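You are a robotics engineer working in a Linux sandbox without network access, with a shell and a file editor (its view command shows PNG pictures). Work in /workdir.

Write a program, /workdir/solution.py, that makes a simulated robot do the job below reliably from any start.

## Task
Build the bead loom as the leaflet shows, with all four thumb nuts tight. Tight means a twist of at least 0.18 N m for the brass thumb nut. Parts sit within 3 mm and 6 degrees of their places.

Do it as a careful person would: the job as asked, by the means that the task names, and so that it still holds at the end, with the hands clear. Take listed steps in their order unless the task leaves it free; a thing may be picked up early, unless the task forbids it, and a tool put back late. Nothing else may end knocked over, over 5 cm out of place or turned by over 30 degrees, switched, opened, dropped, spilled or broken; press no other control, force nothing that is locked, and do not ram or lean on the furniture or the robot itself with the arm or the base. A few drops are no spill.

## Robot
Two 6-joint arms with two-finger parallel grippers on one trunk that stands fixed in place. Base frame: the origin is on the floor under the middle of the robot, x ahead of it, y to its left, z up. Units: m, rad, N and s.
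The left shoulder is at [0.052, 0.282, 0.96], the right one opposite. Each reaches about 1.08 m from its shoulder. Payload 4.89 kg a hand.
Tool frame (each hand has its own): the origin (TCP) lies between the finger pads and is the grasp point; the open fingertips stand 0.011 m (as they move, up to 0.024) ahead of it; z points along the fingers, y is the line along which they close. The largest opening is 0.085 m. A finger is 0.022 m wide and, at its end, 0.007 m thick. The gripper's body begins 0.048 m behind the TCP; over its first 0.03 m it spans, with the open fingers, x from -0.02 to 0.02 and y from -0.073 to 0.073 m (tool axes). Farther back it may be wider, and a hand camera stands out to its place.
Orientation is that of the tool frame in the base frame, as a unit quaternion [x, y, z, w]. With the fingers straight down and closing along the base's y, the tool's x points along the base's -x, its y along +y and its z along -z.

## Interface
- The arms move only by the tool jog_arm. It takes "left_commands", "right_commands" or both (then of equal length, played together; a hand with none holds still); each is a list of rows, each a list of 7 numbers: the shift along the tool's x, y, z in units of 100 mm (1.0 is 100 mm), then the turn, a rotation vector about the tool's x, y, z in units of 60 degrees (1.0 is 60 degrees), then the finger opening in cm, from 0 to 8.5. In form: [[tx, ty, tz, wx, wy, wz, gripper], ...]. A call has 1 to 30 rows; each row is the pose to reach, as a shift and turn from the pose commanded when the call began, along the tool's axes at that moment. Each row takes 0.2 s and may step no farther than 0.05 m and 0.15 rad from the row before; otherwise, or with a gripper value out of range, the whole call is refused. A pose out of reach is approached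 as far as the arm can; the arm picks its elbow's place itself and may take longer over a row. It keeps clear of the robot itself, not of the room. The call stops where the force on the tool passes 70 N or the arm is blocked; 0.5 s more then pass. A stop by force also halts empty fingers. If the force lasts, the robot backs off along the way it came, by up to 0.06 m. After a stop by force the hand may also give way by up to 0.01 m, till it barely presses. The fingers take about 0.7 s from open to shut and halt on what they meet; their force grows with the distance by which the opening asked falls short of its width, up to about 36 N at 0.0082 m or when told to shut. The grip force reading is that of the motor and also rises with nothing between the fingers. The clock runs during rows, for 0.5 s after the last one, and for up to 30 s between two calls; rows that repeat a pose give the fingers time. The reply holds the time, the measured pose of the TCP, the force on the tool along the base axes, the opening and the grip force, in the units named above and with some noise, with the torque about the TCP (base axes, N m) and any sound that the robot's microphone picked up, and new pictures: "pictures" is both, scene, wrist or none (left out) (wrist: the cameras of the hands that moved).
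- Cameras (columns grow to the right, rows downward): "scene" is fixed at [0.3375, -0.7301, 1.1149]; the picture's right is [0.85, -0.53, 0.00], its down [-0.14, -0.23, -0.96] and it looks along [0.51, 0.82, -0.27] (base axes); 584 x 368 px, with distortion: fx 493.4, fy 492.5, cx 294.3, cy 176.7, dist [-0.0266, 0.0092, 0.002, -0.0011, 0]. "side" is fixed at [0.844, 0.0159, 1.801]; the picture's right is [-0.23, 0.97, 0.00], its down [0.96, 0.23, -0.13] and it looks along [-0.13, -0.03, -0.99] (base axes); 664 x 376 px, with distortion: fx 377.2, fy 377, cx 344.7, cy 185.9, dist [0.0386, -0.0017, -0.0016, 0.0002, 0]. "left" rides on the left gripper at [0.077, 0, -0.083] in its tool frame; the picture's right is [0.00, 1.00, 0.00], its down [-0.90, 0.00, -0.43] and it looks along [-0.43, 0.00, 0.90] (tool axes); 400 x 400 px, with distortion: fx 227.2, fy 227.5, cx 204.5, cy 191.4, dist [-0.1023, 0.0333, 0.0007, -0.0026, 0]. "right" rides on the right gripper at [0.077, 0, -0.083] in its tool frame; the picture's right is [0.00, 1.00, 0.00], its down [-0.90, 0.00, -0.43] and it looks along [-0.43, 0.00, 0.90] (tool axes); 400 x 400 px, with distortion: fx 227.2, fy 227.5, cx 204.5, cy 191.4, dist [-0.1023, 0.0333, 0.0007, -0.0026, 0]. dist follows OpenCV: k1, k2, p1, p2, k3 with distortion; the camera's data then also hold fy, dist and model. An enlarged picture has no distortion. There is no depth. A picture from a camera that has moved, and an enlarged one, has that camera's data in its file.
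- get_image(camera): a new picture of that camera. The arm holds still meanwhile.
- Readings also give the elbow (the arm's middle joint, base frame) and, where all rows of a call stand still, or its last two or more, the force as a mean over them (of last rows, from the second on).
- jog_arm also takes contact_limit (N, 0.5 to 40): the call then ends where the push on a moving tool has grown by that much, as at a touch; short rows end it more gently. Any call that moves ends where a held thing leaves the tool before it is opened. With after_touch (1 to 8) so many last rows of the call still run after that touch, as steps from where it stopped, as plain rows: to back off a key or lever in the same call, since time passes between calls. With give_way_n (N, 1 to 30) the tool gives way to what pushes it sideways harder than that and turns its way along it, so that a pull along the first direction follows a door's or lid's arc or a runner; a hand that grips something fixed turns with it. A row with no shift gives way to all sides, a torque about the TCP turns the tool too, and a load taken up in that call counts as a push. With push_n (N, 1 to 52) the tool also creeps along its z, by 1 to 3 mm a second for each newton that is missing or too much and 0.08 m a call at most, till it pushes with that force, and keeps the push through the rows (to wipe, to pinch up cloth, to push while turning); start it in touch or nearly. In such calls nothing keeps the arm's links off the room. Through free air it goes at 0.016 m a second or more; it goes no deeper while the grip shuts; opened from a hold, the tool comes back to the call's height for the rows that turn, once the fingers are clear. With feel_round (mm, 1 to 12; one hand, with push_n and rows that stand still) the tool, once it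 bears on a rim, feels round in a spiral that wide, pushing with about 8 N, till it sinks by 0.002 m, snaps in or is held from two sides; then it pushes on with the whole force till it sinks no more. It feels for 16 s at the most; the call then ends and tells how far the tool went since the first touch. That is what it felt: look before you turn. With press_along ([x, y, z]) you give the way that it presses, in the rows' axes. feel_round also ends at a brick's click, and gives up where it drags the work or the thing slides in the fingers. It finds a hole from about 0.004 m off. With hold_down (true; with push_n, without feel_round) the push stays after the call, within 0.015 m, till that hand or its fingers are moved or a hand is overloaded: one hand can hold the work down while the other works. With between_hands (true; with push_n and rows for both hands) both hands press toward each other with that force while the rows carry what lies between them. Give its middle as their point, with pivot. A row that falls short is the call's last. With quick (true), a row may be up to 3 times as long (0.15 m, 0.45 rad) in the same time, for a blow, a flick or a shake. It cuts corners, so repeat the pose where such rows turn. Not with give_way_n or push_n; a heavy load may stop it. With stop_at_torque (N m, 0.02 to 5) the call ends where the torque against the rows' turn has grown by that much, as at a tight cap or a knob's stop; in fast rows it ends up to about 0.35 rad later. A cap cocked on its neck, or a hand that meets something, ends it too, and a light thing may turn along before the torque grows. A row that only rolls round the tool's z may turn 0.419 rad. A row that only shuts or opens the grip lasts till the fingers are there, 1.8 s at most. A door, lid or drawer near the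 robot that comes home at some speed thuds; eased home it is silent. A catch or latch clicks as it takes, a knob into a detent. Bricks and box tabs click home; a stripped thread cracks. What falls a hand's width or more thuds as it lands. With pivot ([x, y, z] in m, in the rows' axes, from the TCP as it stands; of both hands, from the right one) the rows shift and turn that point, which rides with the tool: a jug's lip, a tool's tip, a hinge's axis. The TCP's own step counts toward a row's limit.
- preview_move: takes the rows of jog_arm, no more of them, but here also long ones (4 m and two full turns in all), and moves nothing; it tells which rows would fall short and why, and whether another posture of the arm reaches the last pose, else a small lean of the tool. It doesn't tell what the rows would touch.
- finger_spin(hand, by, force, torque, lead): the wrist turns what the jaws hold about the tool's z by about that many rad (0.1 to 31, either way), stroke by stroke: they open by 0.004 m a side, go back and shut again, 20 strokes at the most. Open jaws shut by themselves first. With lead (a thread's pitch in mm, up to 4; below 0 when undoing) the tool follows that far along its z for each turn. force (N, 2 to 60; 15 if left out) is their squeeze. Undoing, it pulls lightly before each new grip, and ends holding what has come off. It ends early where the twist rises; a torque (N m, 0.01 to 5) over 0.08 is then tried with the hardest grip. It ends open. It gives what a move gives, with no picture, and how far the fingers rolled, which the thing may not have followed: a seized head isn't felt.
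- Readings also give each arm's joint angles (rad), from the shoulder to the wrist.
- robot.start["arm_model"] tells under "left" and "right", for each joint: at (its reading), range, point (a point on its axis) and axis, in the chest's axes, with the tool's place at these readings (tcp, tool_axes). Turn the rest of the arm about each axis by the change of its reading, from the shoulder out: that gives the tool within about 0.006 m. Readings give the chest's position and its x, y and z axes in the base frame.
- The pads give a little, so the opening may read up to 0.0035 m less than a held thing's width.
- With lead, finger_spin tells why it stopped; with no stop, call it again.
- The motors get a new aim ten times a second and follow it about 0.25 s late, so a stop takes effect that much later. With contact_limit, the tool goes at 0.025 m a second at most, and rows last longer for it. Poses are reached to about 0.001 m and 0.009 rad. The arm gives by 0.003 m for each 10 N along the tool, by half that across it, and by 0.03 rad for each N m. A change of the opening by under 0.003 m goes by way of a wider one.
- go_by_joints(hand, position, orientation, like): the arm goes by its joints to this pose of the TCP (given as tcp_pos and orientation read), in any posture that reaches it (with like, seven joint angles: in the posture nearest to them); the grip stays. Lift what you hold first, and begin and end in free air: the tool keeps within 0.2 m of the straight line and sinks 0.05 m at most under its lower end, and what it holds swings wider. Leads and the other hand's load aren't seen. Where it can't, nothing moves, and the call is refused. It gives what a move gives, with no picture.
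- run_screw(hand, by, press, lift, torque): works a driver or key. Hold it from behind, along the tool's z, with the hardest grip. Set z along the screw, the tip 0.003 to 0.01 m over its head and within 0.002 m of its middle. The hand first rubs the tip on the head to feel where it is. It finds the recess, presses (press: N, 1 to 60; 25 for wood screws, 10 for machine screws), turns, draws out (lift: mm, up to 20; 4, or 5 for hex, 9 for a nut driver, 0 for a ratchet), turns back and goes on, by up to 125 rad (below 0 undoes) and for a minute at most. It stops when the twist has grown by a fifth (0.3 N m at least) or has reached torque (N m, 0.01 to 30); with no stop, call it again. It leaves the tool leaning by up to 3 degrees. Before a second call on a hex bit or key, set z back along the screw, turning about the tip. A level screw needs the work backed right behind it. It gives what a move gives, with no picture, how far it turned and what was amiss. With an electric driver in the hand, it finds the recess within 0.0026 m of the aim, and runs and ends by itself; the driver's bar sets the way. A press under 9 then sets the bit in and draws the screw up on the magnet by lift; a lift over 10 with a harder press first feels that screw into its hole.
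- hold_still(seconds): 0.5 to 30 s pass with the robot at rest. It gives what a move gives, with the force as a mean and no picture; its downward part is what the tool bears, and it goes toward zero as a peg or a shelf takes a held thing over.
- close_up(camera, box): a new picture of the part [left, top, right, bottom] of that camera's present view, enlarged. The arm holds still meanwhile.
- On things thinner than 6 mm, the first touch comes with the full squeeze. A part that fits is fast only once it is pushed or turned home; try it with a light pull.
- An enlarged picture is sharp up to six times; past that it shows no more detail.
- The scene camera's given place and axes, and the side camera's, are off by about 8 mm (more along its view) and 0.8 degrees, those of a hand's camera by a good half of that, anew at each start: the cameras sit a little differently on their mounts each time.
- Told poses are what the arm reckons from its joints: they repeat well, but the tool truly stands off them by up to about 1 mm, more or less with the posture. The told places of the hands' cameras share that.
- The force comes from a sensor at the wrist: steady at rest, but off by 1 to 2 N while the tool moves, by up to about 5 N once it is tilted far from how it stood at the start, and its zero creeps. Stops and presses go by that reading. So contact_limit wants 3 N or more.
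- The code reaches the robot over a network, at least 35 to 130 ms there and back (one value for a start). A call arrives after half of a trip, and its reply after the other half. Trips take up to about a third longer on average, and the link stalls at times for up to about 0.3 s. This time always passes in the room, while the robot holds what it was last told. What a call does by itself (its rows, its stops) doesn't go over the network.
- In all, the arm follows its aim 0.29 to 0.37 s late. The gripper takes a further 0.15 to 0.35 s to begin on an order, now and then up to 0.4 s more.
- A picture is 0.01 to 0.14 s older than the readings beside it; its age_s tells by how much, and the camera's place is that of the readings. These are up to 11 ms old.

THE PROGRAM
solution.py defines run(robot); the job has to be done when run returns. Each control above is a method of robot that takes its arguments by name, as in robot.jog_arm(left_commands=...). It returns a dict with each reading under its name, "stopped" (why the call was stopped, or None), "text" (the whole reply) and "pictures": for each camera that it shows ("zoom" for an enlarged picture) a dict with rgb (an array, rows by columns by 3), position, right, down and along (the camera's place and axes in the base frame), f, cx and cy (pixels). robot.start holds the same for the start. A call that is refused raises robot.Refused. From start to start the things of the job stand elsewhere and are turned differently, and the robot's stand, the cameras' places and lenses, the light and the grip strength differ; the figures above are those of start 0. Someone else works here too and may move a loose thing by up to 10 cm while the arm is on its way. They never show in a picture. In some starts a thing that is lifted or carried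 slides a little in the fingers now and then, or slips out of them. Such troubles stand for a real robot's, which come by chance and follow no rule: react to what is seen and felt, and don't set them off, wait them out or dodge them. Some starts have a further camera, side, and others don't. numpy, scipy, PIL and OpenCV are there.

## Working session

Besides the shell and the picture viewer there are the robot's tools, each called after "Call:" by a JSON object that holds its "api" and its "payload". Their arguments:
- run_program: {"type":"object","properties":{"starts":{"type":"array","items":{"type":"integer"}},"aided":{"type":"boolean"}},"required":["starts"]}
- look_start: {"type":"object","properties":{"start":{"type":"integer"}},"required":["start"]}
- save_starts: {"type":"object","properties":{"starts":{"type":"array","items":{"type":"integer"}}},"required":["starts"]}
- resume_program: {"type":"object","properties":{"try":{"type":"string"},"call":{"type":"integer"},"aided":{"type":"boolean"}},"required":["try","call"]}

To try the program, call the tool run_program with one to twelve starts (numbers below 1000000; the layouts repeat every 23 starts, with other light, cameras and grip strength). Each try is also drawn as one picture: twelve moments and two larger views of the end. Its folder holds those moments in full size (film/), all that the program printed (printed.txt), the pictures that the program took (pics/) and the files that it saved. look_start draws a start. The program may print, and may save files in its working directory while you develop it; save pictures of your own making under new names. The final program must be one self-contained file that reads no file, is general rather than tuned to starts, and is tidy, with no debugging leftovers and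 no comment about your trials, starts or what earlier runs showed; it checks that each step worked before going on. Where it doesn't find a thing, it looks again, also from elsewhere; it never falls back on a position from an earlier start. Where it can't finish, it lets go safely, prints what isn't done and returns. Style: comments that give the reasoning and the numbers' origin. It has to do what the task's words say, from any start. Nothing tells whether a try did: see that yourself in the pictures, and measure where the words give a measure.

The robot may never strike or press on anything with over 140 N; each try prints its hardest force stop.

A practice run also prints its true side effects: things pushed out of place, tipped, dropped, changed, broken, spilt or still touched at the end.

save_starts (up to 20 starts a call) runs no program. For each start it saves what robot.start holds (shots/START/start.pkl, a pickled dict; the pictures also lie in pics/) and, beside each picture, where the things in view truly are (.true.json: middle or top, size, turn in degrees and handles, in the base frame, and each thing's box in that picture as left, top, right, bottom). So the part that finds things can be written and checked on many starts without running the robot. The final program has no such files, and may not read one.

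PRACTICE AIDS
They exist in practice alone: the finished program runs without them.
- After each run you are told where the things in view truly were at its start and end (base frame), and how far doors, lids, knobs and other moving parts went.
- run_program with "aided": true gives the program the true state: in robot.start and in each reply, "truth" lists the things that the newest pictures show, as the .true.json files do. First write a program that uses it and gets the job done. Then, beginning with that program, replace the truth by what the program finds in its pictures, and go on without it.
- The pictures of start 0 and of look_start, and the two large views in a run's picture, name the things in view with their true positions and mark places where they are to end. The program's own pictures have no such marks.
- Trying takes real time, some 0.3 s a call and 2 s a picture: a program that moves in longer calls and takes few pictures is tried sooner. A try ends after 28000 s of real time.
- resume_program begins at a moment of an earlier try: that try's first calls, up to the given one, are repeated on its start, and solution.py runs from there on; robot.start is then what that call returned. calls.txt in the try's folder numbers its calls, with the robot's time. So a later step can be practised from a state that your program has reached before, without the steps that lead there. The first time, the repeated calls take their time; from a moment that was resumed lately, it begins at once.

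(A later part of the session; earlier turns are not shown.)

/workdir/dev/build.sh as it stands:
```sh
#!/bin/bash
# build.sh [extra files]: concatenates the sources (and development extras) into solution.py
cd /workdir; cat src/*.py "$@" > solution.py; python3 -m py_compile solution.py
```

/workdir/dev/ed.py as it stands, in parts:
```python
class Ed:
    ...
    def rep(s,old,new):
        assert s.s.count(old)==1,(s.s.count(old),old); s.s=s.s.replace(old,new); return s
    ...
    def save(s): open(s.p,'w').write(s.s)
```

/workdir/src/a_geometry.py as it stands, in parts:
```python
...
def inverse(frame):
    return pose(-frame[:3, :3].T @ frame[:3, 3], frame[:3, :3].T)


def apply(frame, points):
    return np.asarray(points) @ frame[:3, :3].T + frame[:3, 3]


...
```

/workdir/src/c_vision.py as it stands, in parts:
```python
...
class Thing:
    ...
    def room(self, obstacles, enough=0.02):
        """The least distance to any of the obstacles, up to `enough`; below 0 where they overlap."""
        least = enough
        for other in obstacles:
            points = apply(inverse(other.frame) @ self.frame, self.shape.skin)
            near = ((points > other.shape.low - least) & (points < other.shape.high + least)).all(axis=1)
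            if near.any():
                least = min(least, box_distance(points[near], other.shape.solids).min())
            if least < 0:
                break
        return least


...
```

```bash
cd /workdir; sed -n 250,490p src/h_job.py; cat dev/x_dev.py; cat dev/dry.py
```

```text
        The part and the loom are measured in one picture, so that the camera's and the arm's errors cancel.
        """
        site = self.site
        self.check_hold(arm)
        view = arm.look()
        close = arm.look(arm.tool[:3, 3] + 0.02 * arm.tool[:3, 2], ZOOM[NUT]) if self.held[arm].part.shape is NUT else view
        part = self.see_held(arm, close)
        if self.refit_loom([view], [part]) < 0.4:
            raise Trouble("the loom is not where it was expected")
        return motion(part.shape, part.frame, site.base.frame @ on_base) @ arm.tool

    def wiggle(self, arm, radius):
        """Circle with a light push, rocking a little, so that holes find their studs and pins their notches."""
        swings = [(min(1, k / 6, (18 - k) / 2), 0.9 * k) for k in range(1, 19)]
        poses = [shift(size * radius * np.cos(phase), size * radius * np.sin(phase)) @ arm.aim
                 @ spin(arm.aim[2, :3], 8 * size * radius * np.sin(phase / 2.5)) for size, phase in swings]
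        arm.play(poses, push_n=4, press_along=[float(-value) for value in arm.aim[2, :3]])

    def seat(self, arm, drop, entry):
        """Lower the held part into its place, slowly wherever it may meet something. True once it is seated."""
        def height():
            return arm.tool[2, 3] - drop[2, 3]

        stages = [(-4 * MM, 1.5 * MM)]
        if entry > 25 * MM:  # the studs' tips and their shoulders 11 mm below come first, then a free stretch
            stages = [(entry - 19 * MM, 2 * MM), (5 * MM, 5 * MM), *stages]
        arm.move(shift(z=entry + 4 * MM) @ drop)
        for radius in (0, 1.5 * MM, 2 * MM):
            if radius:
                self.wiggle(arm, radius)
            for level, step in stages:
                if height() > max(level + MM, SEATED) and arm.feel(shift(z=level) @ drop, step) > 0.8 * MM:
                    break
            self.check_hold(arm)
            if height() < SEATED:
                return True
        return False

    def insert(self, transfer, index):
        """Bring the held part over its place, line it up, seat it, let go and see that it is there."""
        arm, part, grip, _, drop = transfer
        site, place = self.site, PLACES[index]
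        on_base = inverse(site.base.frame) @ drop @ inverse(grip.frame)
        for _ in range(3):
            self.travel(arm, self.raised(arm, drop))
            drop = self.align(arm, on_base)
            if self.seat(arm, drop, place.entry):
                break
            arm.move(self.raised(arm), step=0.015)
        else:
            raise Trouble(f"the {part.shape.name} does not go into its place")
        self.let_go(arm)
        site.loose.remove(part)
        views = [arm.look()]
        self.refit_loom(views, [Thing(part.shape, site.slot(index))])
        if self.sits_in(index, views) < 0.25:
            raise Trouble(f"the {part.shape.name} is not seen in its place")
        site.filled += (index,)

    # ------------------------------------------------------------ nuts
    def start_nut(self, transfer, index):
        """Set the held nut on its stud's tip and screw it on."""
        arm, part, _, _, drop = transfer
        site, entry = self.site, PLACES[index].entry
        # Seen from 28 mm over the stud, the nut does not hide the stud's tip from the camera.
        self.travel(arm, shift(z=entry + 28 * MM) @ arm.rolled(drop, STROKE / 2))
        drop = self.align(arm, PLACES[index].frame)
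        if angle_between(drop[:3, 2], -Z) > 0.06:
            raise Trouble("the nut has tilted in the fingers")
        arm.move(shift(z=entry + 4 * MM) @ drop)
        arm.feel(shift(z=entry - 5 * MM) @ drop, 1 * MM)
        self.check_hold(arm)
        height = arm.tool[2, 3] - drop[2, 3]
        if height > entry + 2.5 * MM:
            raise Trouble("the nut does not sit on its stud")
        del self.held[arm]
        site.loose.remove(part)
        site.filled += (index,)
        self.screw(arm, index, height)

    def resume_nut(self, index):
        """Take hold of a nut that is on its stud but not yet tight, and screw it on."""
        grip = grips(NUT)[0]
        arm = max(self.arms, key=lambda arm: arm.posture(self.nut_tool(arm, index, 0))[0])
        self.travel(arm, self.nut_tool(arm, index, 0.035), grip.opening)
        self.refit_loom([arm.look()])
        height = self.nut_height(arm, index)
        if arm.feel(self.nut_tool(arm, index, height), 3 * MM) > 2.5 * MM:
            raise Trouble("the fingers touched something on their way to the nut")
        self.screw(arm, index, height)

    def nut_tool(self, arm, index, height):
        """The tool pose on a nut this high above its seat, with the whole stroke of the last joint before it."""
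        return arm.rolled(pose(self.site.slot(index)[:3, 3] + height * Z) @ grips(NUT)[0].frame, STROKE / 2)

    def nut_height(self, arm, index):
        """How high above its seat an enlarged picture shows the nut."""
        site = self.site
        nut = Thing(NUT, shift(z=2 * MM) @ site.slot(index))
        views = [arm.look(nut.position, ZOOM[NUT])]
        rest = Thing(make_loom(tuple(other for other in site.filled if other != index)), site.base.frame)
        fit(nut, views, np.array([0.5, 0.5, 4, 0, 0, 0]) * MM, (6, 1.5, 1, 0.6), [rest])
        if nut.support < 0.3:
            site.unfill(index)
            raise Trouble("the nut is not seen on its stud")
        return nut.position[2] - site.slot(index)[2, 3]

    def stroke(self, arm, index, angle, rows, sink, opening, twist):
        """Grip the nut and turn it clockwise about its stud, sinking with it. True if the twist was reached."""
        axis = pose(self.site.slot(index)[:3, 3])
        poses = [shift(z=-sink * t) @ axis @ spin(Z, -angle * t) @ inverse(axis) @ arm.aim
                 for t in np.arange(rows + 1) / rows]
        stopped = arm.play(poses, [opening] * len(poses), stop_at_torque=twist)
        if abs(arm.width - grips(NUT)[0].width) > 2.5 * MM:
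            self.site.unfill(index)
            raise Trouble("the nut came off its stud")
        if stopped and "torque" not in stopped:
            raise Trouble(f"the {arm.name} arm was stopped ({stopped})")
        return bool(stopped)

    def screw(self, arm, index, height):
        """Run a nut down stroke by stroke, from this height above its seat, and tighten it."""
        width, lead, down = grips(NUT)[0].width, PITCH * STROKE / (2 * np.pi), False
        for count in range(15):  # 7 mm of thread take 8 strokes
            if down:  # slowly and with the full grip, as the twist now grows by 0.5 N m a radian
                if self.stroke(arm, index, 1.1, 29, 0, 0, TIGHT):
                    break
                down = False
            else:
                # The first stroke also presses the nut onto the thread. With half the full grip,
                # the pads slip before the delay of the stop can overtighten it.
                sink = np.clip(height, 0, lead + MM * (count == 0))
                down = self.stroke(arm, index, STROKE, 14, sink, width - 4.5 * MM, 0.12)
                height -= sink
            start = self.nut_tool(arm, index, height)
            back = STROKE / 2 - arm.posture(arm.aim)[1]
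            poses = [arm.aim, *(start @ spin(Z, angle) for angle in np.linspace(back, 0, int(back / 0.41) + 2)[1:])]
            arm.play(poses, [width + 9 * MM] * len(poses))
        else:
            raise Trouble("the nut does not get tight")
        self.let_go(arm)
        self.refit_loom([arm.look()])
        if self.nut_height(arm, index) > 3 * MM:
            raise Trouble("the nut is not down on the rail")
        self.tight.add(index)

    # ------------------------------------------------------------ the steps
    def step(self):
        """Do the next thing that the leaflet calls for, or what has to be done to make it possible."""
        site = self.site
        for index in site.filled:
            if PLACES[index].shape is NUT and index not in self.tight:
                return self.resume_nut(index)
        if not site.filled and (stand := site.best_stand()) is not None:
            return self.move_base(stand)
        shape = PLACES[len(site.filled)].shape
        # The place that is hardest to reach goes first, while there is a choice of parts.
        index = min(self.open_places(shape),
                    key=lambda index: max(arm.posture(pose(site.slot(index)[:3, 3]) @ DOWN)[0] for arm in self.arms))
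        parts = [part for part in site.loose if part.shape is shape]
        best = NO_PLAN
        for part in parts:
            best = min(best, site.plan_fitting(part, index, best[0]), key=lambda plan: plan[0])
        if transfer := best[1]:
            if self.fetch(transfer):
                (self.start_nut if shape is NUT else self.insert)(transfer, index)
            return None
        for part in parts:
            if shape is SIDE and tilt(part.frame) > 1 and (transfers := site.plan_hand_over(part)):
                return self.stand_up(*transfers, index)
            if transfer := site.plan_parking(part, index):
                return self.relocate(transfer)
        for part, other in itertools.product(parts, site.loose):  # clear away what crowds it
            if other is not part and other.room([part], 0.03) < 25 * MM and (transfer := site.plan_parking(other)):
                return self.relocate(transfer)
        raise Trouble(f"no {shape.name} was found that can be taken")

    def move_base(self, stand):
        """Clear the way for the base, one part at a time, then bring it within reach."""
        site = self.site
        blockers = site.blockers(stand)
        for part in blockers:
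            if transfer := site.plan_parking(part, reserved=site.sweep(stand)):
                return self.relocate(transfer)
        if not blockers and (transfer := site.plan(site.base, stand)[1]):
            return self.relocate(transfer)
        raise Trouble("the base cannot be brought within reach")

    def free_hands(self):
        """Get both hands clear of the work, the empty one first, setting down safely what they hold."""
        self.held = {arm: held for arm, held in self.held.items() if arm.width > 3 * MM}
        for arm in sorted(self.arms, key=lambda arm: arm in self.held):
            if arm in self.held:
                self.put_aside(arm)
            elif gap(arm.aim, arm.home)[0] > 0.01:
                self.let_go(arm)
            self.send_home(arm)

    def build(self):
        if self.site is None:
            self.take_stock(self.find_bench())
        else:
            self.take_stock([])
        for _ in range(60):  # 13 parts, of which each may need moving aside and a second look
            if len(self.tight) == len(STUDS):
                return
            self.step()
        raise Trouble("the work does not get on")

    def left_to_do(self):
        filled = self.site.filled if self.site else ()
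        return [f"{place.shape.name} not {'tight' if index in filled else 'fitted'}" for index, place in enumerate(PLACES)
                if index not in (self.tight if place.shape is NUT else filled)]


def run(robot):
    job = Job(robot)
    for _ in range(TROUBLES):
        try:
            job.free_hands()
            job.build()
            break
        except Trouble as trouble:
            print(f"Trouble: {trouble}.")
    for _ in range(3):
        try:
            job.free_hands()
            break
        except Trouble as trouble:
            print(f"Trouble: {trouble}.")
    undone = job.left_to_do()
    print("Not done: " + ", ".join(undone) + "." if undone else "The loom is built and all four nuts are tight.")


# ================= development wrapper (not part of the final program)
import pickle, traceback, time, functools
np.set_printoptions(precision=1, suppress=True, linewidth=200)
_LOG, _DEPTH, _STATE = [], [0], {}
def _log(*a): _LOG.append('  ' * _DEPTH[0] + ' '.join(map(str, a)))
def _pack(r):
    r = dict(r)
    if r.get('pictures'):
        r['pictures'] = {k: dict(p, rgb=cv2.imencode('.png', np.ascontiguousarray(p['rgb']))[1].tobytes()) for k, p in r['pictures'].items()}
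    return r
class _Proxy:
    def __init__(s, robot):
        s._r, s.start, s.Refused, s.calls, s.last = robot, robot.start, robot.Refused, [('start', {}, _pack(robot.start))], dict(robot.start)
    def __getattr__(s, name):
        f = getattr(s._r, name)
        def g(**k):
            try: r = f(**k)
            except s.Refused as e:
                s.calls.append((name, k, str(e))); _log('REFUSED', name, e); raise
            s.calls.append((name, k, _pack(r))); s.last.update(r)
            n = len(s.calls) - 1
            if name == 'jog_arm':
                for h in ('left', 'right'):
                    if h + '_commands' in k:
                        o = {a: b for a, b in k.items() if 'commands' not in a and a != 'press_along'}
                        _log(f"#{n} t={r['t']} {h[0].upper()} {len(k[h + '_commands'])}rows", o or '', np.array(r[h + '_tcp_pos']) * 1000, 'F', np.array(r[h + '_contact_force']),
                             'Tz %.3f' % r[h + '_torque'][2], 'w %.1f' % (r[h + '_grip_width'] * 1000), 'j %.2f' % r[h + '_joint angles'][-1],
                             ('STOP ' + r['stopped'][:70]) if r['stopped'] else '', *[f'SOUND {v}' for a, v in r.items() if 'sound' in a and v])
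            else: _log(f"#{n} t={r.get('t')}", name, k)
            return r
        return g
def _near(name, p):
    T = [t for t in _STATE['robot'].last.get('truth') or [] if name.split()[-1] in t['name'].split()[-1]]
    if not T: return ''
    t = min(T, key=lambda t: np.linalg.norm(np.array(t['centre']) - p))
    c = np.array(t['centre']) - (0.042 * Z if name == 'base' else 0)
    return f"err {(p - c) * 1000} true yaw {t['yaw']} tilt {t['tilt']}"
def _show(v):
    if isinstance(v, Thing):
        return f"{v.shape.name}@{v.position * 1000} yaw {np.degrees(heading(v.frame[:3, 0])):.1f} tilt {np.degrees(tilt(v.frame)):.1f} s={v.support:.2f} " + _near(v.shape.name, v.position)
    if isinstance(v, Transfer): return f"[{v.arm.name} {_show(v.part)} cost {v.grip.cost:.2f} lean {angle_between(v.pick[:3, 2], -Z):.2f}]"
    if isinstance(v, Arm): return v.name
    if isinstance(v, np.ndarray) and v.shape == (4, 4): return f"T{v[:3, 3] * 1000}/{np.degrees(heading(v[:3, 0])):.1f}/{np.degrees(min(tilt(v), np.pi - tilt(v))):.1f}"
    if isinstance(v, (float, np.floating)): return f"{v:.4f}"
    if isinstance(v, (list, tuple, View)): return '.'
    return str(v)
def _trace(cls, names):
    for name in names.split():
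        if not hasattr(cls, name): continue
        def wrap(f, name=name):
            @functools.wraps(f)
            def g(self, *a, **k):
                _log('>', name, *map(_show, a)); n = len(_LOG); _DEPTH[0] += 1; t0 = time.process_time()
                try: r = f(self, *a, **k)
                except Trouble as e:
                    _log('!!', e); raise
                finally: _DEPTH[0] -= 1
                extra = _show(self.site.base) if name == 'refit_loom' else _near(a[1].shape.name, r[:3, 3]) if name == 'sight' else ''
                if r is not None and not isinstance(r, list):
                    if len(_LOG) == n: _LOG[-1] += f' = {_show(r)} {extra}'
                    else: _log('<', name, '=', _show(r), extra)
                if name == 'take_stock':
                    for p in self.site.loose: _log('   ', _show(p))
                return r
            return g
        setattr(cls, name, wrap(getattr(cls, name)))
_trace(Job, 'find_bench survey take_stock refit_loom sits_in fetch take sight see_held set_down relocate stand_up put_aside align wiggle seat insert start_nut resume_nut nut_height screw move_base free_hands check_nuts')
_trace(Bench, 'refine') if False else None
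_run = run
def run(robot):
    _STATE['robot'] = proxy = _Proxy(robot)
    t0 = time.process_time()
    try: _run(proxy)
    except BaseException:
        _log(traceback.format_exc()); print(traceback.format_exc()[-900:])
    finally:
        print('t', proxy.last['t'], 'calls', len(proxy.calls), 'cpu %.0f' % (time.process_time() - t0))
        open(_STATE.get('log', 'log.txt'), 'w').write('\n'.join(_LOG) + '\n')
        if 'log' not in _STATE: pickle.dump(proxy.calls, open('calls.pkl', 'wb'))
# planning-only run over the saved layouts
from common import *
def layout(n):
    st=pickle.load(open(f'/workdir/shots/{n}/start.pkl','rb'))
    T=[t for f in glob.glob(f'/workdir/shots/{n}/**/*.true.json',recursive=True) for t in (lambda j:j if isinstance(j,list) else j.get('things',j))(json.load(open(f)))]
    b,P=truths([dict(truth=T)])
    for p in P:
        if p.shape is NUT: p.frame=pose(p.position,b.frame[:3,:3])
        if p.shape in(NUT,DISH) and p.tilt>5:
            l=apply(inverse(b.frame),p.position); out=-X if abs(l[0])-0.165>abs(l[1])-0.36 else np.sign(l[1])*Y
            p.frame=pose(p.position,tidy_axes(p.shape,turn(np.radians(p.tilt)*np.cross(Z,b.frame[:3,:3]@out))@p.frame[:3,:3]))
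    return st,b,P
class Rob:
    class Refused(Exception): pass
def brief(site,t):
    l=lambda f:apply(inverse(site.bench.frame),f[:3,3])[:2]*1000
    g=t.grip; f=g.frame
    return '%s %s'%(t.arm.name[0].upper(),t.part.shape.name[:4])+'(%d,%d)'%tuple(l(t.part.frame))+(' g%.2f'%g.cost if g.cost else '')+''.join(' lean%.2f'%angle_between(x[:3,2],-Z) if angle_between(x[:3,2],-Z)>0.02 else '' for x in(t.pick,t.drop))
class Dry(Job):
    def fetch(self,t): self.log.append(brief(self.site,t)+' sp%d/%d'%(t.arm.spare(t.pick)*1000,t.arm.spare(self.site.raised(t.drop,t.part.shape,t.grip))*1000)); return True
    def set_down(self,arm,drop): pass
    def relocate(self,t):
        self.fetch(t); f=t.drop@inverse(t.grip.frame); t.part.frame=pose(f[:3,3],tidy_axes(t.part.shape,f[:3,:3]))
        self.log[-1]+=' PARK(%d,%d)'%tuple(apply(inverse(self.site.bench.frame),f[:3,3])[:2]*1000)
    def insert(self,t,i): self.site.loose.remove(t.part); self.site.filled+=(i,)
    def start_nut(self,t,i): self.insert(t,i); self.tight.add(i)
    def stand_up(self,g,t,i):
        self.fetch(g); d=self.site.plan_drop(t,[self.site.slot(i)]); self.log[-1]+=' HANDOVER u%d '%(g.grip.frame[0,3]*1000)+('ok' if d is not None else 'aside')
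        if d is not None: self.insert(t,i)
        else:
            d=self.site.plan_drop(t,self.site.free_spots(t.part,t.pick[:3,3])); t.part.frame=d@inverse(t.grip.frame)
if __name__=='__main__':
  for n in map(int,sys.argv[1:]) if len(sys.argv)>1 else range(20):
    st,b,P=layout(n); r=Rob(); r.start=st; j=Dry(r); j.log=[]
    j.site=Site(Bench(b.frame),j.arms); j.site.base=[p for p in P if p.shape is BASE][0]; j.site.loose=[p for p in P if p.shape is not BASE]
    t0=time.time(); worst=0
    try:
        for _ in range(40):
            if len(j.tight)==4: break
            t1=time.time(); j.step(); worst=max(worst,time.time()-t1)
    except Trouble as e: j.log.append('TROUBLE '+str(e))
    print(n,b.position[:2],len(j.log),'%.0fs worst %.0f'%(time.time()-t0,worst),' | '.join(j.log),flush=True)
```

```bash
cd /workdir/dev; cat ed.py; cat common.py | head -40; python3 - <<'E'
from ed import Ed
Ed('c_vision.py').rep('''            points = apply(inverse(other.frame) @ self.frame, self.shape.skin)
            near = ((points > other.shape.low - least) & (points < other.shape.high + least)).all(axis=1)
            if near.any():
''','''            frame, low, high = inverse(other.frame) @ self.frame, other.shape.low - least, other.shape.high + least
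            corners = apply(frame, self.shape.corners)
            if (corners.min(axis=0) > high).any() or (corners.max(axis=0) < low).any():
                continue
            points = apply(frame, self.shape.skin)
            near = ((points > low) & (points < high)).all(axis=1)
            if near.any():
''').save()
E
./build.sh; timeout 500 python3 dry.py 4 6 7 10 11 | cut -c1-700
```

```text
class Ed:
    def __init__(s,p): s.p='/workdir/src/'+p; s.s=open(s.p).read()
    def rep(s,old,new):
        assert s.s.count(old)==1,(s.s.count(old),old); s.s=s.s.replace(old,new); return s
    def between(s,a,b,new):
        i=s.s.index(a); j=s.s.index(b,i) if b else len(s.s); s.s=s.s[:i]+new+s.s[j:]; return s
    def save(s): open(s.p,'w').write(s.s)
import sys,glob,pickle,time
sys.path.insert(0,'/workdir/dev')
for f in sorted(glob.glob('/workdir/src/[a-h]_*.py')): exec(compile(open(f).read(),f,'exec'))
from mosaic import mosaic
np.set_printoptions(precision=2,suppress=True,linewidth=170)
SH={'base':BASE,'dish':DISH,'side':SIDE,'rail':RAIL,'roller':ROLLER,'bar':COIL,'nut':NUT,'board':BOARD}
def from_truth(t):
    sh=SH.get(t['name'].split()[-1])
    if sh is None: return None
    p=np.array(t['centre'],float); yaw=np.radians(t['yaw'])
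    if sh is BASE: p[2]-=0.042
    if sh is BOARD: p[2]=0.75; yaw+=np.pi/2
    if sh in(ROLLER,COIL): yaw+=np.pi/2
    return Thing(sh,pose(p,turn(Z*yaw)))
def mkview(s,mounts):
    h=s['cam']; r=s['read']
    if h not in('left','right'): return View(s['pic'])
    tool=pose(r[h+'_tcp_pos'],Rotation.from_quat(r[h+'_orientation']).as_matrix())
    v=View(s['pic'],mounts[h],[Thing(make_hand(round(r[h+'_grip_width']*1000)),tool)]); v.opening=r[h+'_grip_width']; return v
def overlay(v,things,k=3,crop=None,found=None):
    im=cv2.resize(v.rgb,None,fx=k,fy=k,interpolation=cv2.INTER_CUBIC)
    for t in things:
        P,_,o=t.shape.edges_from(apply(inverse(t.frame),v.frame[:3,3]))
        W=apply(t.frame,P); s=v.shows(W,things+v.hands if t.shape.name!='pads' else [])
        for (u,w),oo in zip((v.project(W[s])+0.5)*k-0.5,o[s]):
            cv2.circle(im,(int(u*16),int(w*16)),int(16*1.1),(255,0,0) if oo.any() else (0,255,0),-1,cv2.LINE_AA,4)
    if crop: im=im[crop[1]*k:crop[3]*k,crop[0]*k:crop[2]*k]
    return im
def show(t): return f"{t.shape.name} {t.position*1000} rot {np.degrees(turn_vector(t.frame))} s={t.support:.2f}"

def truths(S):
    T=[]
    for s in S:
        for t in s['truth']:
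            th=from_truth(t)
            if th and th.shape is not BOARD and not any(o.shape is th.shape and np.linalg.norm(o.position-th.position)<0.01 for o in T):
                th.tilt=t['tilt'] if th.shape not in(ROLLER,COIL) else 0
                if th.shape is SIDE and th.tilt>80: th.frame=th.frame@spin(X,np.pi/2)
                T.append(th)
    rails=[t for t in T if t.shape is RAIL]
4 [0.81 0.12] 17 11s worst 10 L dish(-64,104) sp214/208 PARK(-59,420) | R nut(-103,-90) sp134/242 PARK(-99,-399) | L base(64,0) sp73/159 PARK(-65,-21) | L dish(-59,420) sp226/156 | L side(-33,204) g0.30 sp201/113 | L side(0,245) sp172/185 | L roll(74,309) sp99/102 | L roll(-60,309) sp236/194 | R coil(74,-306) sp65/95 | L coil(-60,-306) lean0.25 sp50/185 | R rail(0,-240) sp115/17 | R rail(0,-190) g0.12 sp84/73 | R nut(-99,-399) sp262/45 | L nut(-151,-138) sp187/137 | R nut(42,-394) sp118/110 | R nut(-176,-226) lean0.40 sp210/217 PARK(-140,-219) | L nut(-140,-219) sp127/210
6 [0.81 0.07] 16 25s worst 25 L dish(-59,7) sp157/216 PARK(-59,420) | L nut(-42,-106) sp85/146 PARK(-130,-99) | L base(64,0) sp51/116 PARK(-35,-7) | L dish(-59,420) sp234/114 | L side(0,190) sp157/72 | L side(0,245) sp167/143 | L roll(74,309) sp99/58 | L roll(-60,309) sp235/155 | R coil(74,-306) sp78/88 | R coil(-60,-306) lean0.25 sp210/40 | R rail(0,-240) sp133/13 | R rail(0,-190) g0.25 sp138/93 | R nut(-148,-32) sp167/38 | L nut(-142,105) sp273/97 | R nut(-130,-99) sp191/106 | R nut(-182,-157) sp268/48
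7 [0.86 0.02] 17 14s worst 13 L dish(-68,92) sp135/180 PARK(-69,420) | L base(65,0) sp27/99 PARK(-45,-21) | L dish(-69,420) sp197/49 | L side(0,245) g0.12 sp121/14 | L side(0,190) sp97/78 | L roll(75,309) lean0.25 sp45/27 | L roll(-59,309) sp180/96 | R coil(75,-306) sp38/82 | R coil(-59,-306) g0.08 sp180/11 | R rail(0,-240) sp99/11 | R rail(0,-190) g0.25 sp61/67 | R nut(-127,13) sp111/33 | L nut(-179,165) sp267/35 | L nut(-172,85) g0.30 lean0.68 lean0.30 sp215/99 PARK(-140,80) | L nut(-140,80) sp195/57 | R nut(-172,-248) g0.30 lean0.80 lean0.30 sp152/135 PARK(-140,-239) | R nut(-140,-239) sp235/53
10 [ 0.86 -0.02] 17 15s worst 14 L dish(-44,93) g0.15 sp101/165 PARK(-39,420) | R nut(-37,-3) sp67/149 PARK(-39,-399) | R base(65,0) sp27/115 PARK(-55,6) | L dish(-39,420) sp166/47 | L side(0,245) g0.12 sp110/13 | L side(0,190) sp83/75 | L roll(75,308) sp38/97 | L roll(-59,308) lean0.25 sp173/23 | R coil(75,-306) sp44/25 | R coil(-59,-306) sp180/100 | R rail(0,-240) sp110/30 | R rail(0,-190) g0.25 sp74/87 | L nut(-138,-59) sp93/35 | R nut(-39,-399) sp166/51 | R nut(-103,-340) sp228/73 | R nut(-173,-231) g0.15 lean0.67 lean0.15 sp149/188 PARK(-140,-239) | R nut(-140,-239) sp249/122
11 [0.86 0.07] 18 10s worst 9 L dish(-112,43) sp176/216 PARK(-109,420) | R nut(-60,-143) sp106/153 PARK(-49,-399) | L base(65,0) sp45/147 PARK(-75,-21) | L dish(-109,420) sp234/98 | L side(0,190) sp108/57 | L side(-32,262) sp151/127 | L roll(75,309) sp48/42 | L roll(-59,309) sp184/141 | R coil(75,-306) sp28/86 | R coil(-59,-306) lean0.25 sp161/40 | R rail(0,-240) sp85/12 | R rail(0,-190) sp68/78 | R nut(-49,-399) sp170/37 | L nut(-163,-108) sp143/82 | L nut(-172,197) g0.15 lean0.74 lean0.15 sp138/190 PARK(-140,200) | L nut(-140,200) sp251/108 | R nut(-99,-370) lean0.40 sp227/202 PARK(-99,-399) | R nut(-99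,-399) sp221/49
```

```bash
cd /workdir; dev/build.sh dev/x_dev.py
```

```text
(no output)
```

Call:
{"api": "run_program", "payload": {"starts": [3,9,7,13], "aided": true}}

```text
start 3: the program ran to its end; ended at 929 s after 446 calls; force stops 0; side effects: none; picture: runs/016_start3/film.png
truly, at the start (base frame, m): bead loom base middle [0.875, 0.025, 0.792], turned -90.0 degrees; teal bead dish middle [0.677, 0.081, 0.759], turned 168.0 degrees; notched loom side middle [0.81, 0.215, 0.775], turned 0.0 degrees; loom cap rail middle [0.81, -0.165, 0.762], turned 0.0 degrees; warp roller middle [0.885, 0.334, 0.766], turned -90.0 degrees; coil bar middle [0.885, -0.281, 0.766], turned -90.0 degrees; notched loom side middle [0.81, 0.27, 0.775], turned 0.0 degrees; loom cap rail middle [0.81, -0.215, 0.762], turned 0.0 degrees; warp roller middle [0.75, 0.334, 0.766], turned -90.0 degrees; coil bar middle [0.75, -0.281, 0.766], turned -90.0 degrees; brass thumb nut middle [0.619, -0.039, 0.747], turned 55.0 degrees; brass thumb nut middle [0.766, 0.154, 0.757], turned 133.0 degrees; brass thumb nut middle [0.623, -0.159, 0.747], turned -83.0 degrees; brass thumb nut middle [0.613, -0.11, 0.747], turned 49.0 degrees; blue bead board middle [0.81, 0.025, 0.753], turned -90.0 degrees
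truly, at the end (base frame, m): bead loom base middle [0.809, 0.028, 0.792], turned -91.0 degrees; teal bead dish middle [0.81, 0.028, 0.776], turned 89.0 degrees; notched loom side middle [0.769, 0.029, 0.792], turned -91.0 degrees; loom cap rail middle [0.768, 0.029, 0.821], turned 89.0 degrees; warp roller middle [0.807, -0.085, 0.791], turned -91.0 degrees; coil bar middle [0.81, 0.107, 0.811], turned -91.0 degrees; notched loom side middle [0.848, 0.027, 0.792], turned -91.0 degrees; loom cap rail middle [0.848, 0.028, 0.821], turned 89.0 degrees; warp roller middle [0.811, 0.14, 0.791], turned -91.0 degrees; coil bar middle [0.807, -0.051, 0.811], turned -91.0 degrees; brass thumb nut middle [0.848, -0.023, 0.833], turned -155.0 degrees; brass thumb nut middle [0.849, 0.077, 0.833], turned -100.0 degrees; brass thumb nut middle [0.769, 0.078, 0.833], turned 72.0 degrees; brass thumb nut middle [0.768, -0.022, 0.833], turned -151.0 degrees
Trouble: the robot refused a call (row 2 steps farther than a row can; nothing moved).
Trouble: the robot refused a call (row 2 steps farther than a row can; nothing moved).
Trouble: the robot refused a call (row 2 steps farther than a row can; nothing moved).
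Trouble: the robot refused a call (row 2 steps farther than a row can; nothing moved).
The loom is built and all four nuts are tight.
t 929.3 calls 447 cpu 23

start 9: the program ran to its end; ended at 989 s after 543 calls; force stops 0; side effects: none; picture: runs/016_start9/film.png
truly, at the start (base frame, m): bead loom base middle [0.925, 0.075, 0.792], turned -90.0 degrees; teal bead dish middle [0.734, 0.177, 0.759], turned 35.0 degrees; notched loom side middle [0.86, 0.265, 0.775], turned 0.0 degrees; loom cap rail middle [0.86, -0.115, 0.762], turned 0.0 degrees; warp roller middle [0.935, 0.384, 0.766], turned -90.0 degrees; coil bar middle [0.935, -0.231, 0.766], turned -90.0 degrees; notched loom side middle [0.781, 0.466, 0.748], turned -180.0 degrees; loom cap rail middle [0.86, -0.165, 0.762], turned 0.0 degrees; warp roller middle [0.8, 0.384, 0.766], turned -90.0 degrees; coil bar middle [0.8, -0.231, 0.766], turned -90.0 degrees; brass thumb nut middle [0.874, 0.339, 0.757], turned 111.0 degrees; brass thumb nut middle [0.686, -0.093, 0.751], turned -98.0 degrees; brass thumb nut middle [0.701, -0.25, 0.757], turned -162.0 degrees; brass thumb nut middle [0.707, -0.004, 0.757], turned -115.0 degrees; blue bead board middle [0.86, 0.075, 0.753], turned -90.0 degrees
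truly, at the end (base frame, m): bead loom base middle [0.775, 0.067, 0.792], turned -91.0 degrees; teal bead dish middle [0.775, 0.068, 0.776], turned -90.0 degrees; notched loom side middle [0.815, 0.068, 0.792], turned -91.0 degrees; loom cap rail middle [0.86, -0.115, 0.762], turned 0.0 degrees; warp roller middle [0.773, -0.044, 0.791], turned -90.0 degrees; coil bar middle [0.775, -0.012, 0.811], turned -90.0 degrees; notched loom side middle [0.734, 0.068, 0.792], turned 90.0 degrees; loom cap rail middle [0.86, -0.165, 0.762], turned 0.0 degrees; warp roller middle [0.777, 0.18, 0.791], turned -90.0 degrees; coil bar middle [0.99, 0.025, 0.757], turned -24.0 degrees; brass thumb nut middle [0.874, 0.339, 0.757], turned 111.0 degrees; brass thumb nut middle [0.686, -0.093, 0.75], turned -99.0 degrees; brass thumb nut middle [0.701, -0.25, 0.757], turned -162.0 degrees; brass thumb nut middle [0.72, 0.315, 0.757], turned -109.0 degrees
Trouble: the coil bar does not go into its place.
Trouble: the coil bar does not go into its place.
Trouble: the coil bar is not where it was expected.
Trouble: no coil bar was found that can be taken.
Trouble: no coil bar was found that can be taken.
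Trouble: no coil bar was found that can be taken.
Trouble: no coil bar was found that can be taken.
Trouble: no coil bar was found that can be taken.
Trouble: no coil bar was found that can be taken.
Trouble: no coil bar was found that can be taken.
Trouble: no coil bar was found that can be taken.
Trouble: no coil bar was found that can be taken.
Trouble: no coil bar was found that can be taken.
Trouble: no coil bar was found that can be taken.
Not done: coil bar not fitted, rail not fitted, rail not fitted, nut not fitted, nut not fitted, nut not fitted, nut not fitted.
t 989.1 calls 544 cpu 66

start 7: the program ran to its end; ended at 1129 s after 529 calls; force stops 0; side effects: none; picture: runs/016_start7/film.png
truly, at the start (base frame, m): bead loom base middle [0.925, 0.025, 0.792], turned -90.0 degrees; teal bead dish middle [0.791, 0.117, 0.759], turned 151.0 degrees; notched loom side middle [0.86, 0.215, 0.775], turned 0.0 degrees; loom cap rail middle [0.86, -0.165, 0.762], turned 0.0 degrees; warp roller middle [0.935, 0.334, 0.766], turned -90.0 degrees; coil bar middle [0.935, -0.281, 0.766], turned -90.0 degrees; notched loom side middle [0.86, 0.27, 0.775], turned 0.0 degrees; loom cap rail middle [0.86, -0.215, 0.762], turned 0.0 degrees; warp roller middle [0.8, 0.334, 0.766], turned -90.0 degrees; coil bar middle [0.8, -0.281, 0.766], turned -90.0 degrees; brass thumb nut middle [0.688, 0.11, 0.752], turned 64.0 degrees; brass thumb nut middle [0.733, 0.038, 0.757], turned -80.0 degrees; brass thumb nut middle [0.687, -0.223, 0.752], turned -98.0 degrees; brass thumb nut middle [0.68, 0.19, 0.747], turned 92.0 degrees
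truly, at the end (base frame, m): bead loom base middle [0.813, -0.007, 0.792], turned -92.0 degrees; teal bead dish middle [0.814, -0.008, 0.776], turned 89.0 degrees; notched loom side middle [0.853, -0.008, 0.792], turned -92.0 degrees; loom cap rail middle [0.773, -0.006, 0.821], turned 89.0 degrees; warp roller middle [0.817, 0.104, 0.791], turned -92.0 degrees; coil bar middle [0.81, -0.087, 0.811], turned -92.0 degrees; notched loom side middle [0.773, -0.006, 0.792], turned 89.0 degrees; loom cap rail middle [0.853, -0.008, 0.821], turned 88.0 degrees; warp roller middle [0.809, -0.12, 0.791], turned -92.0 degrees; coil bar middle [0.816, 0.072, 0.811], turned -92.0 degrees; brass thumb nut middle [0.851, -0.058, 0.833], turned 173.0 degrees; brass thumb nut middle [0.854, 0.042, 0.833], turned 52.0 degrees; brass thumb nut middle [0.771, -0.056, 0.833], turned -153.0 degrees; brass thumb nut middle [0.774, 0.044, 0.833], turned -140.0 degrees
Trouble: the left arm was stopped (stopped in row 8 (left hand): the held thing left the tool; the commanded pose is now the measured one).
Trouble: the side does not go into its place.
Trouble: the robot refused a call (row 2 steps farther than a row can; nothing moved).
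Trouble: the robot refused a call (row 2 steps farther than a row can; nothing moved).
Trouble: the robot refused a call (row 2 steps farther than a row can; nothing moved).
The loom is built and all four nuts are tight.
t 1129.2 calls 530 cpu 56

start 13: the program ran to its end; ended at 1094 s after 492 calls; force stops 0; side effects: none; picture: runs/016_start13/film.png
truly, at the start (base frame, m): bead loom base middle [0.906, 0.138, 0.792], turned 92.0 degrees; teal bead dish middle [0.785, 0.2, 0.759], turned -90.0 degrees; notched loom side middle [0.698, 0.353, 0.775], turned 96.0 degrees; loom cap rail middle [0.86, -0.065, 0.762], turned 0.0 degrees; warp roller middle [0.935, 0.434, 0.766], turned -90.0 degrees; coil bar middle [0.935, -0.181, 0.766], turned -90.0 degrees; notched loom side middle [0.98, 0.515, 0.748], turned 174.0 degrees; loom cap rail middle [0.86, -0.115, 0.762], turned 0.0 degrees; warp roller middle [0.8, 0.434, 0.766], turned -90.0 degrees; coil bar middle [0.8, -0.181, 0.766], turned -90.0 degrees; brass thumb nut middle [0.707, 0.032, 0.757], turned 159.0 degrees; brass thumb nut middle [0.938, -0.253, 0.747], turned 164.0 degrees; brass thumb nut middle [0.771, 0.317, 0.757], turned 96.0 degrees; brass thumb nut middle [0.754, 0.091, 0.757], turned -126.0 degrees; blue bead board middle [0.86, 0.125, 0.753], turned -90.0 degrees
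truly, at the end (base frame, m): bead loom base middle [0.76, 0.101, 0.792], turned 88.0 degrees; teal bead dish middle [0.761, 0.101, 0.776], turned -92.0 degrees; notched loom side middle [0.8, 0.099, 0.792], turned 88.0 degrees; loom cap rail middle [0.721, 0.102, 0.821], turned 88.0 degrees; warp roller middle [0.758, -0.012, 0.791], turned -91.0 degrees; coil bar middle [0.764, 0.181, 0.811], turned -92.0 degrees; notched loom side middle [0.72, 0.102, 0.792], turned 88.0 degrees; loom cap rail middle [0.8, 0.099, 0.821], turned 88.0 degrees; warp roller middle [0.765, 0.213, 0.791], turned -91.0 degrees; coil bar middle [0.759, 0.021, 0.811], turned -92.0 degrees; brass thumb nut middle [0.718, 0.052, 0.833], turned -177.0 degrees; brass thumb nut middle [0.721, 0.152, 0.833], turned 62.0 degrees; brass thumb nut middle [0.801, 0.149, 0.833], turned -163.0 degrees; brass thumb nut middle [0.798, 0.049, 0.833], turned 47.0 degrees
Trouble: the left arm was stopped (stopped in row 13 (left hand): the held thing left the tool; the commanded pose is now the measured one).
Trouble: the coil bar does not go into its place.
Trouble: the left arm was stopped (stopped in row 9 (left hand): the held thing left the tool; the commanded pose is now the measured one).
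The loom is built and all four nuts are tight.
t 1093.7 calls 493 cpu 30
```

```bash
cd /workdir; grep -n "start_nut" runs/016_start3/log.txt | head; awk '/start_nut/{c++} c==1' runs/016_start3/log.txt | cut -c1-230 | head -90
```

```text
364:> start_nut [right nut@[618.1 -38.9 747.6] yaw -1.4 tilt 0.0 s=0.79 err [ -0.9   0.1 -11.4] true yaw 55.0 tilt 0 cost 0.00 lean 0.00] 9
455:> start_nut [left nut@[711.6 146.5 757.6] yaw 1.3 tilt 0.0 s=0.76 err [  1.6  -0.5 -11.4] true yaw 126.0 tilt 2 cost 0.00 lean 0.00] 10
544:> start_nut [left nut@[ 614.6 -110.5  747.6] yaw 3.2 tilt 0.0 s=0.83 err [  1.6  -0.5 -12.4] true yaw 49.0 tilt 1 cost 0.00 lean 0.00] 11
631:> start_nut [right nut@[ 622.  -158.7  747.6] yaw -1.4 tilt 0.0 s=0.74 err [ -1.    0.3 -11.4] true yaw -83.0 tilt 0 cost 0.00 lean 0.00] 12
> start_nut [right nut@[618.1 -38.9 747.6] yaw -1.4 tilt 0.0 s=0.79 err [ -0.9   0.1 -11.4] true yaw 55.0 tilt 0 cost 0.00 lean 0.00] 9
  #189 t=355.1 R 30rows  [837.9 -30.1 889.4] F [-0.1 -0.2 -0.2] Tz 0.000 w 25.2 j -2.77 
  #190 t=356.3 R 2rows  [844.9 -30.1 889.5] F [ 0.   0.1 -0.6] Tz -0.010 w 25.2 j -2.85 
  > align right T[-50. -40.  83.]/0.0/0.0
    #191 t=None get_image {'camera': 'right'}
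    #192 t=None close_up {'camera': 'right', 'box': [136, 167, 282, 312]}
    > see_held right . = nut@[847.  -28.5 868.4] yaw -178.6 tilt 0.4 s=0.35 err [2.  1.5 0.4] true yaw -134.0 tilt 0 
    > refit_loom . . = 0.8303 base@[805.6  21.1 750.6] yaw 89.9 tilt 0.0 s=0.58 err [1.6 3.1 0.6] true yaw -90.0 tilt 0
  < align = T[843.3 -30.7 854.6]/1.1/0.2 
  #193 t=357.9 R 2rows  [843.5 -30.2 866. ] F [ 0.5  0.5 -0.4] Tz -0.010 w 25.2 j -2.85 
  #194 t=360.4 R 10rows {'contact_limit': 4} [843.5 -30.4 860.3] F [0.1 0.3 1. ] Tz 0.020 w 25.2 j -2.85 STOP stopped in row 10 (right hand): the force on the tool changed by as mu
  > screw right 9 0.0057
    #195 t=364.2 R 15rows {'stop_at_torque': 0.12} [844.6 -29.1 859. ] F [ 2.8  3.6 -0.7] Tz -0.020 w 25.2 j 2.85 
    REFUSED jog_arm row 2 steps farther than a row can; nothing moved
    !! the robot refused a call (row 2 steps farther than a row can; nothing moved)
  !! the robot refused a call (row 2 steps farther than a row can; nothing moved)
> free_hands
  #197 t=366.1 R 1rows  [844.4 -29.3 858.9] F [-0.3  0.5  0.1] Tz -0.020 w 35.6 j 2.85 
  #198 t=367.2 R 2rows  [844.4 -31.4 883.5] F [-0.5  0.2 -0.3] Tz -0.020 w 35.6 j 2.85 
  #199 t=372.8 R 24rows  [ 460.8 -420.  1010.9] F [ 0.2  0.7 -0.3] Tz -0.040 w 35.6 j -0.34 
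> take_stock .
  > survey T[810.8  25.5 750.6]/-0.0/0.0
    #200 t=375.3 L 9rows  [725.1 361.8 963.9] F [-0.5  0.  -0.7] Tz 0.010 w 32.0 j 0.24 
    #201 t=None get_image {'camera': 'left'}
    #202 t=378.3 L 10rows  [795.7 232.1 942.3] F [ 0.2 -0.2 -0.3] Tz -0.010 w 32.0 j 1.20 
    #203 t=None get_image {'camera': 'left'}
    #204 t=381.2 L 10rows  [725.1 192.  964.6] F [ 0.  -0.4 -0.8] Tz 0.020 w 32.0 j 0.49 
    #205 t=None get_image {'camera': 'left'}
    #206 t=383.3 L 6rows  [725.7  21.7 963.6] F [-0.4  0.2  0. ] Tz 0.020 w 32.0 j 0.72 
    #207 t=None get_image {'camera': 'left'}
    #208 t=386.4 L 11rows  [773.6 154.7 939.8] F [-0.7 -0.4 -0.5] Tz 0.010 w 32.0 j -0.47 
    #209 t=None get_image {'camera': 'left'}
    #210 t=389.9 L 13rows  [ 460.2  419.5 1009.3] F [-0.2 -0.1 -0.9] Tz 0.010 w 32.0 j -0.34 
    #211 t=392.7 R 10rows  [ 724.1 -311.3  963.6] F [0.1 0.4 0.8] Tz -0.030 w 35.6 j 0.32 
    #212 t=None get_image {'camera': 'right'}
    #213 t=395.6 R 10rows  [ 793.6 -180.5  941.7] F [0.4 0.2 0.7] Tz -0.010 w 35.6 j 1.27 
    #214 t=None get_image {'camera': 'right'}
    #215 t=398.5 R 10rows  [ 724.1 -141.9  964.2] F [0.5 0.1 0.1] Tz -0.020 w 35.6 j 0.57 
    #216 t=None get_image {'camera': 'right'}
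    #217 t=400.5 R 6rows  [724.1  28.4 963.7] F [0.7 0.5 0. ] Tz -0.020 w 35.6 j 0.79 
    #218 t=None get_image {'camera': 'right'}
    #219 t=403.6 R 11rows  [ 774.4 -104.2  939.3] F [ 0.  -0.2  0.2] Tz -0.020 w 35.6 j -0.40 
    #220 t=None get_image {'camera': 'right'}
  > refit_loom . = 0.5654 base@[805.2  20.5 750.6] yaw 89.8 tilt 0.0 s=0.58 err [0.2 0.5 0.6] true yaw -90.0 tilt 0
  > sits_in 10 . = 0.0000 
  > sits_in 11 . = 0.0155 
  > sits_in 12 . = 0.0139 
    nut@[ 614.2 -108.9  747.6] yaw -10.9 tilt 0.0 s=0.73 err [1.2 1.1 0.6] true yaw 49.0 tilt 0
    nut@[ 624.  -157.7  747.6] yaw 4.0 tilt 0.0 s=0.71 err [1.  1.3 0.6] true yaw -83.0 tilt 0
    nut@[710.7 145.7 757.6] yaw -5.3 tilt 0.0 s=0.76 err [ 0.7 -0.3  0.6] true yaw 126.0 tilt 0
> resume_nut 9
  #221 t=410.4 R 24rows  [845.  -29.5 890.2] F [-1.  -0.3  0.5] Tz -0.020 w 42.4 j -2.85 
  #222 t=None get_image {'camera': 'right'}
  > refit_loom . = 0.7716 base@[805.7  24.2 750.6] yaw 90.2 tilt 0.0 s=0.58 err [0.7 4.2 0.6] true yaw -90.0 tilt 0
  > nut_height right 9
    #223 t=None close_up {'camera': 'right', 'box': [143, 147, 261, 266]}
  < nut_height = 0.0053 
  #224 t=413.7 R 11rows {'contact_limit': 4} [845.9 -26.2 859.9] F [ 0.3  0.4 -0.1] Tz -0.010 w 42.4 j -2.85 
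  > screw right 9 0.0053
    #225 t=417.9 R 15rows {'stop_at_torque': 0.12} [846.8 -25.8 859.2] F [ 2.2 -1.5  3. ] Tz 0.020 w 25.2 j 2.85 
    #226 t=422.0 R 15rows  [845.8 -25.5 858.3] F [-0.7 -0.1 -0.1] Tz -0.020 w 34.8 j -2.85 
    #227 t=426.2 R 15rows {'stop_at_torque': 0.12} [845.9 -26.3 857.5] F [-1.8 -2.9  0.3] Tz 0.020 w 25.5 j 2.85 
    #228 t=430.6 R 15rows  [845.9 -25.5 857.5] F [0.1 0.5 0.8] Tz -0.020 w 34.8 j -2.85 
    #229 t=434.7 R 15rows {'stop_at_torque': 0.12} [846.  -26.1 856.6] F [ 0.2 -1.   0.6] Tz 0.030 w 25.5 j 2.85 
    #230 t=438.9 R 15rows  [845.9 -25.6 856.8] F [0.3 0.1 0.9] Tz -0.010 w 34.8 j -2.85 
    #231 t=443.0 R 15rows {'stop_at_torque': 0.12} [846.1 -26.  856.1] F [ 0.2 -0.1  1.1] Tz 0.020 w 26.0 j 2.85 
    #232 t=447.1 R 15rows  [845.6 -25.5 855.8] F [-0.2  0.   0.9] Tz -0.020 w 34.8 j -2.85 
    #233 t=451.3 R 15rows {'stop_at_torque': 0.12} [845.9 -26.  854.9] F [-1.4 -2.7  0.7] Tz 0.010 w 26.0 j 2.85 
    #234 t=455.6 R 15rows  [845.7 -25.5 855.2] F [-1.  -0.1 -0.3] Tz -0.020 w 35.1 j -2.85 
    #235 t=459.1 R 15rows {'stop_at_torque': 0.12} [845.3 -25.3 854.6] F [0.1 0.  0.4] Tz -0.240 w 25.2 j 1.06 STOP stopped in row 12 (right hand): the torque grew by the amount asked; t
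    #236 t=462.5 R 11rows  [846.3 -25.5 854.9] F [-0.1  0.1 -0.4] Tz -0.010 w 34.3 j -2.87 
    #237 t=464.6 R 30rows {'stop_at_torque': 0.27} [846.4 -25.9 855.1] F [0.3 0.8 0. ] Tz -0.260 w 26.0 j -2.80 STOP stopped in row 4 (right hand): the torque grew by the amount asked; th
    #238 t=466.4 R 1rows  [846.3 -25.9 855.1] F [-0.2 -0.3 -0.4] Tz -0.030 w 35.6 j -2.80 
    #239 t=467.6 R 2rows  [846.2 -26.  880.4] F [-0.1  0.7  0.3] Tz -0.040 w 35.6 j -2.80 
    #240 t=None get_image {'camera': 'right'}
    > refit_loom . = 0.7930 base@[806.7  25.8 750.6] yaw 90.8 tilt 0.0 s=0.58 err [0.7 2.8 0.6] true yaw -89.0 tilt 0
    > nut_height right 9
      #241 t=None close_up {'camera': 'right', 'box': [141, 151, 267, 277]}
    < nut_height = 0.0003 
> fetch [left nut@[710.7 145.7 757.6] yaw -5.3 tilt 0.0 s=0.76 err [ 0.7 -0.3  0.6] true yaw 126.0 tilt 0 cost 0.00 lean 0.00]
  #242 t=474.6 R 29rows  [ 463.1 -423.5 1009.6] F [-0.3  0.6 -0.6] Tz -0.010 w 35.6 j -0.35 
  #243 t=478.6 L 16rows  [710.6 145.7 804.9] F [-0.1 -0.5 -0.1] Tz 0.030 w 42.1 j 0.12 
  > sight left nut@[710.7 145.7 757.6] yaw -5.3 tilt 0.0 s=0.76 err [ 0.7 -0.3  0.6] true yaw 126.0 tilt 0
    #244 t=None close_up {'camera': 'left', 'box': [142, 148, 265, 270]}
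  < sight = T[711.6 146.5 757.6]/1.3/0.0 err [1.6 0.5 0.6] true yaw 126.0 tilt 0
  #245 t=479.9 L 2rows  [711.1 146.9 790. ] F [-0.4 -0.7 -0.2] Tz 0.020 w 42.1 j 0.12 
  > take [left nut@[711.6 146.5 757.6] yaw 1.3 tilt 0.0 s=0.76 err [1.6 0.5 0.6] true yaw 126.0 tilt 0 cost 0.00 lean 0.00] T[711.6 146.5 779. ]/174.7/0.0
    #246 t=481.4 L 4rows {'contact_limit': 4} [711.4 146.5 778.3] F [-0.2 -1.  -0.5] Tz 0.030 w 42.1 j 0.12 
    #247 t=483.0 L 1rows  [711.4 146.5 778.4] F [ 0.2 -1.2 -0.1] Tz 0.020 w 25.5 j 0.12 
  #248 t=484.4 L 3rows  [711.4 146.6 789.9] F [ 0.1 -0.4 -1.2] Tz 0.010 w 25.5 j 0.12 
```

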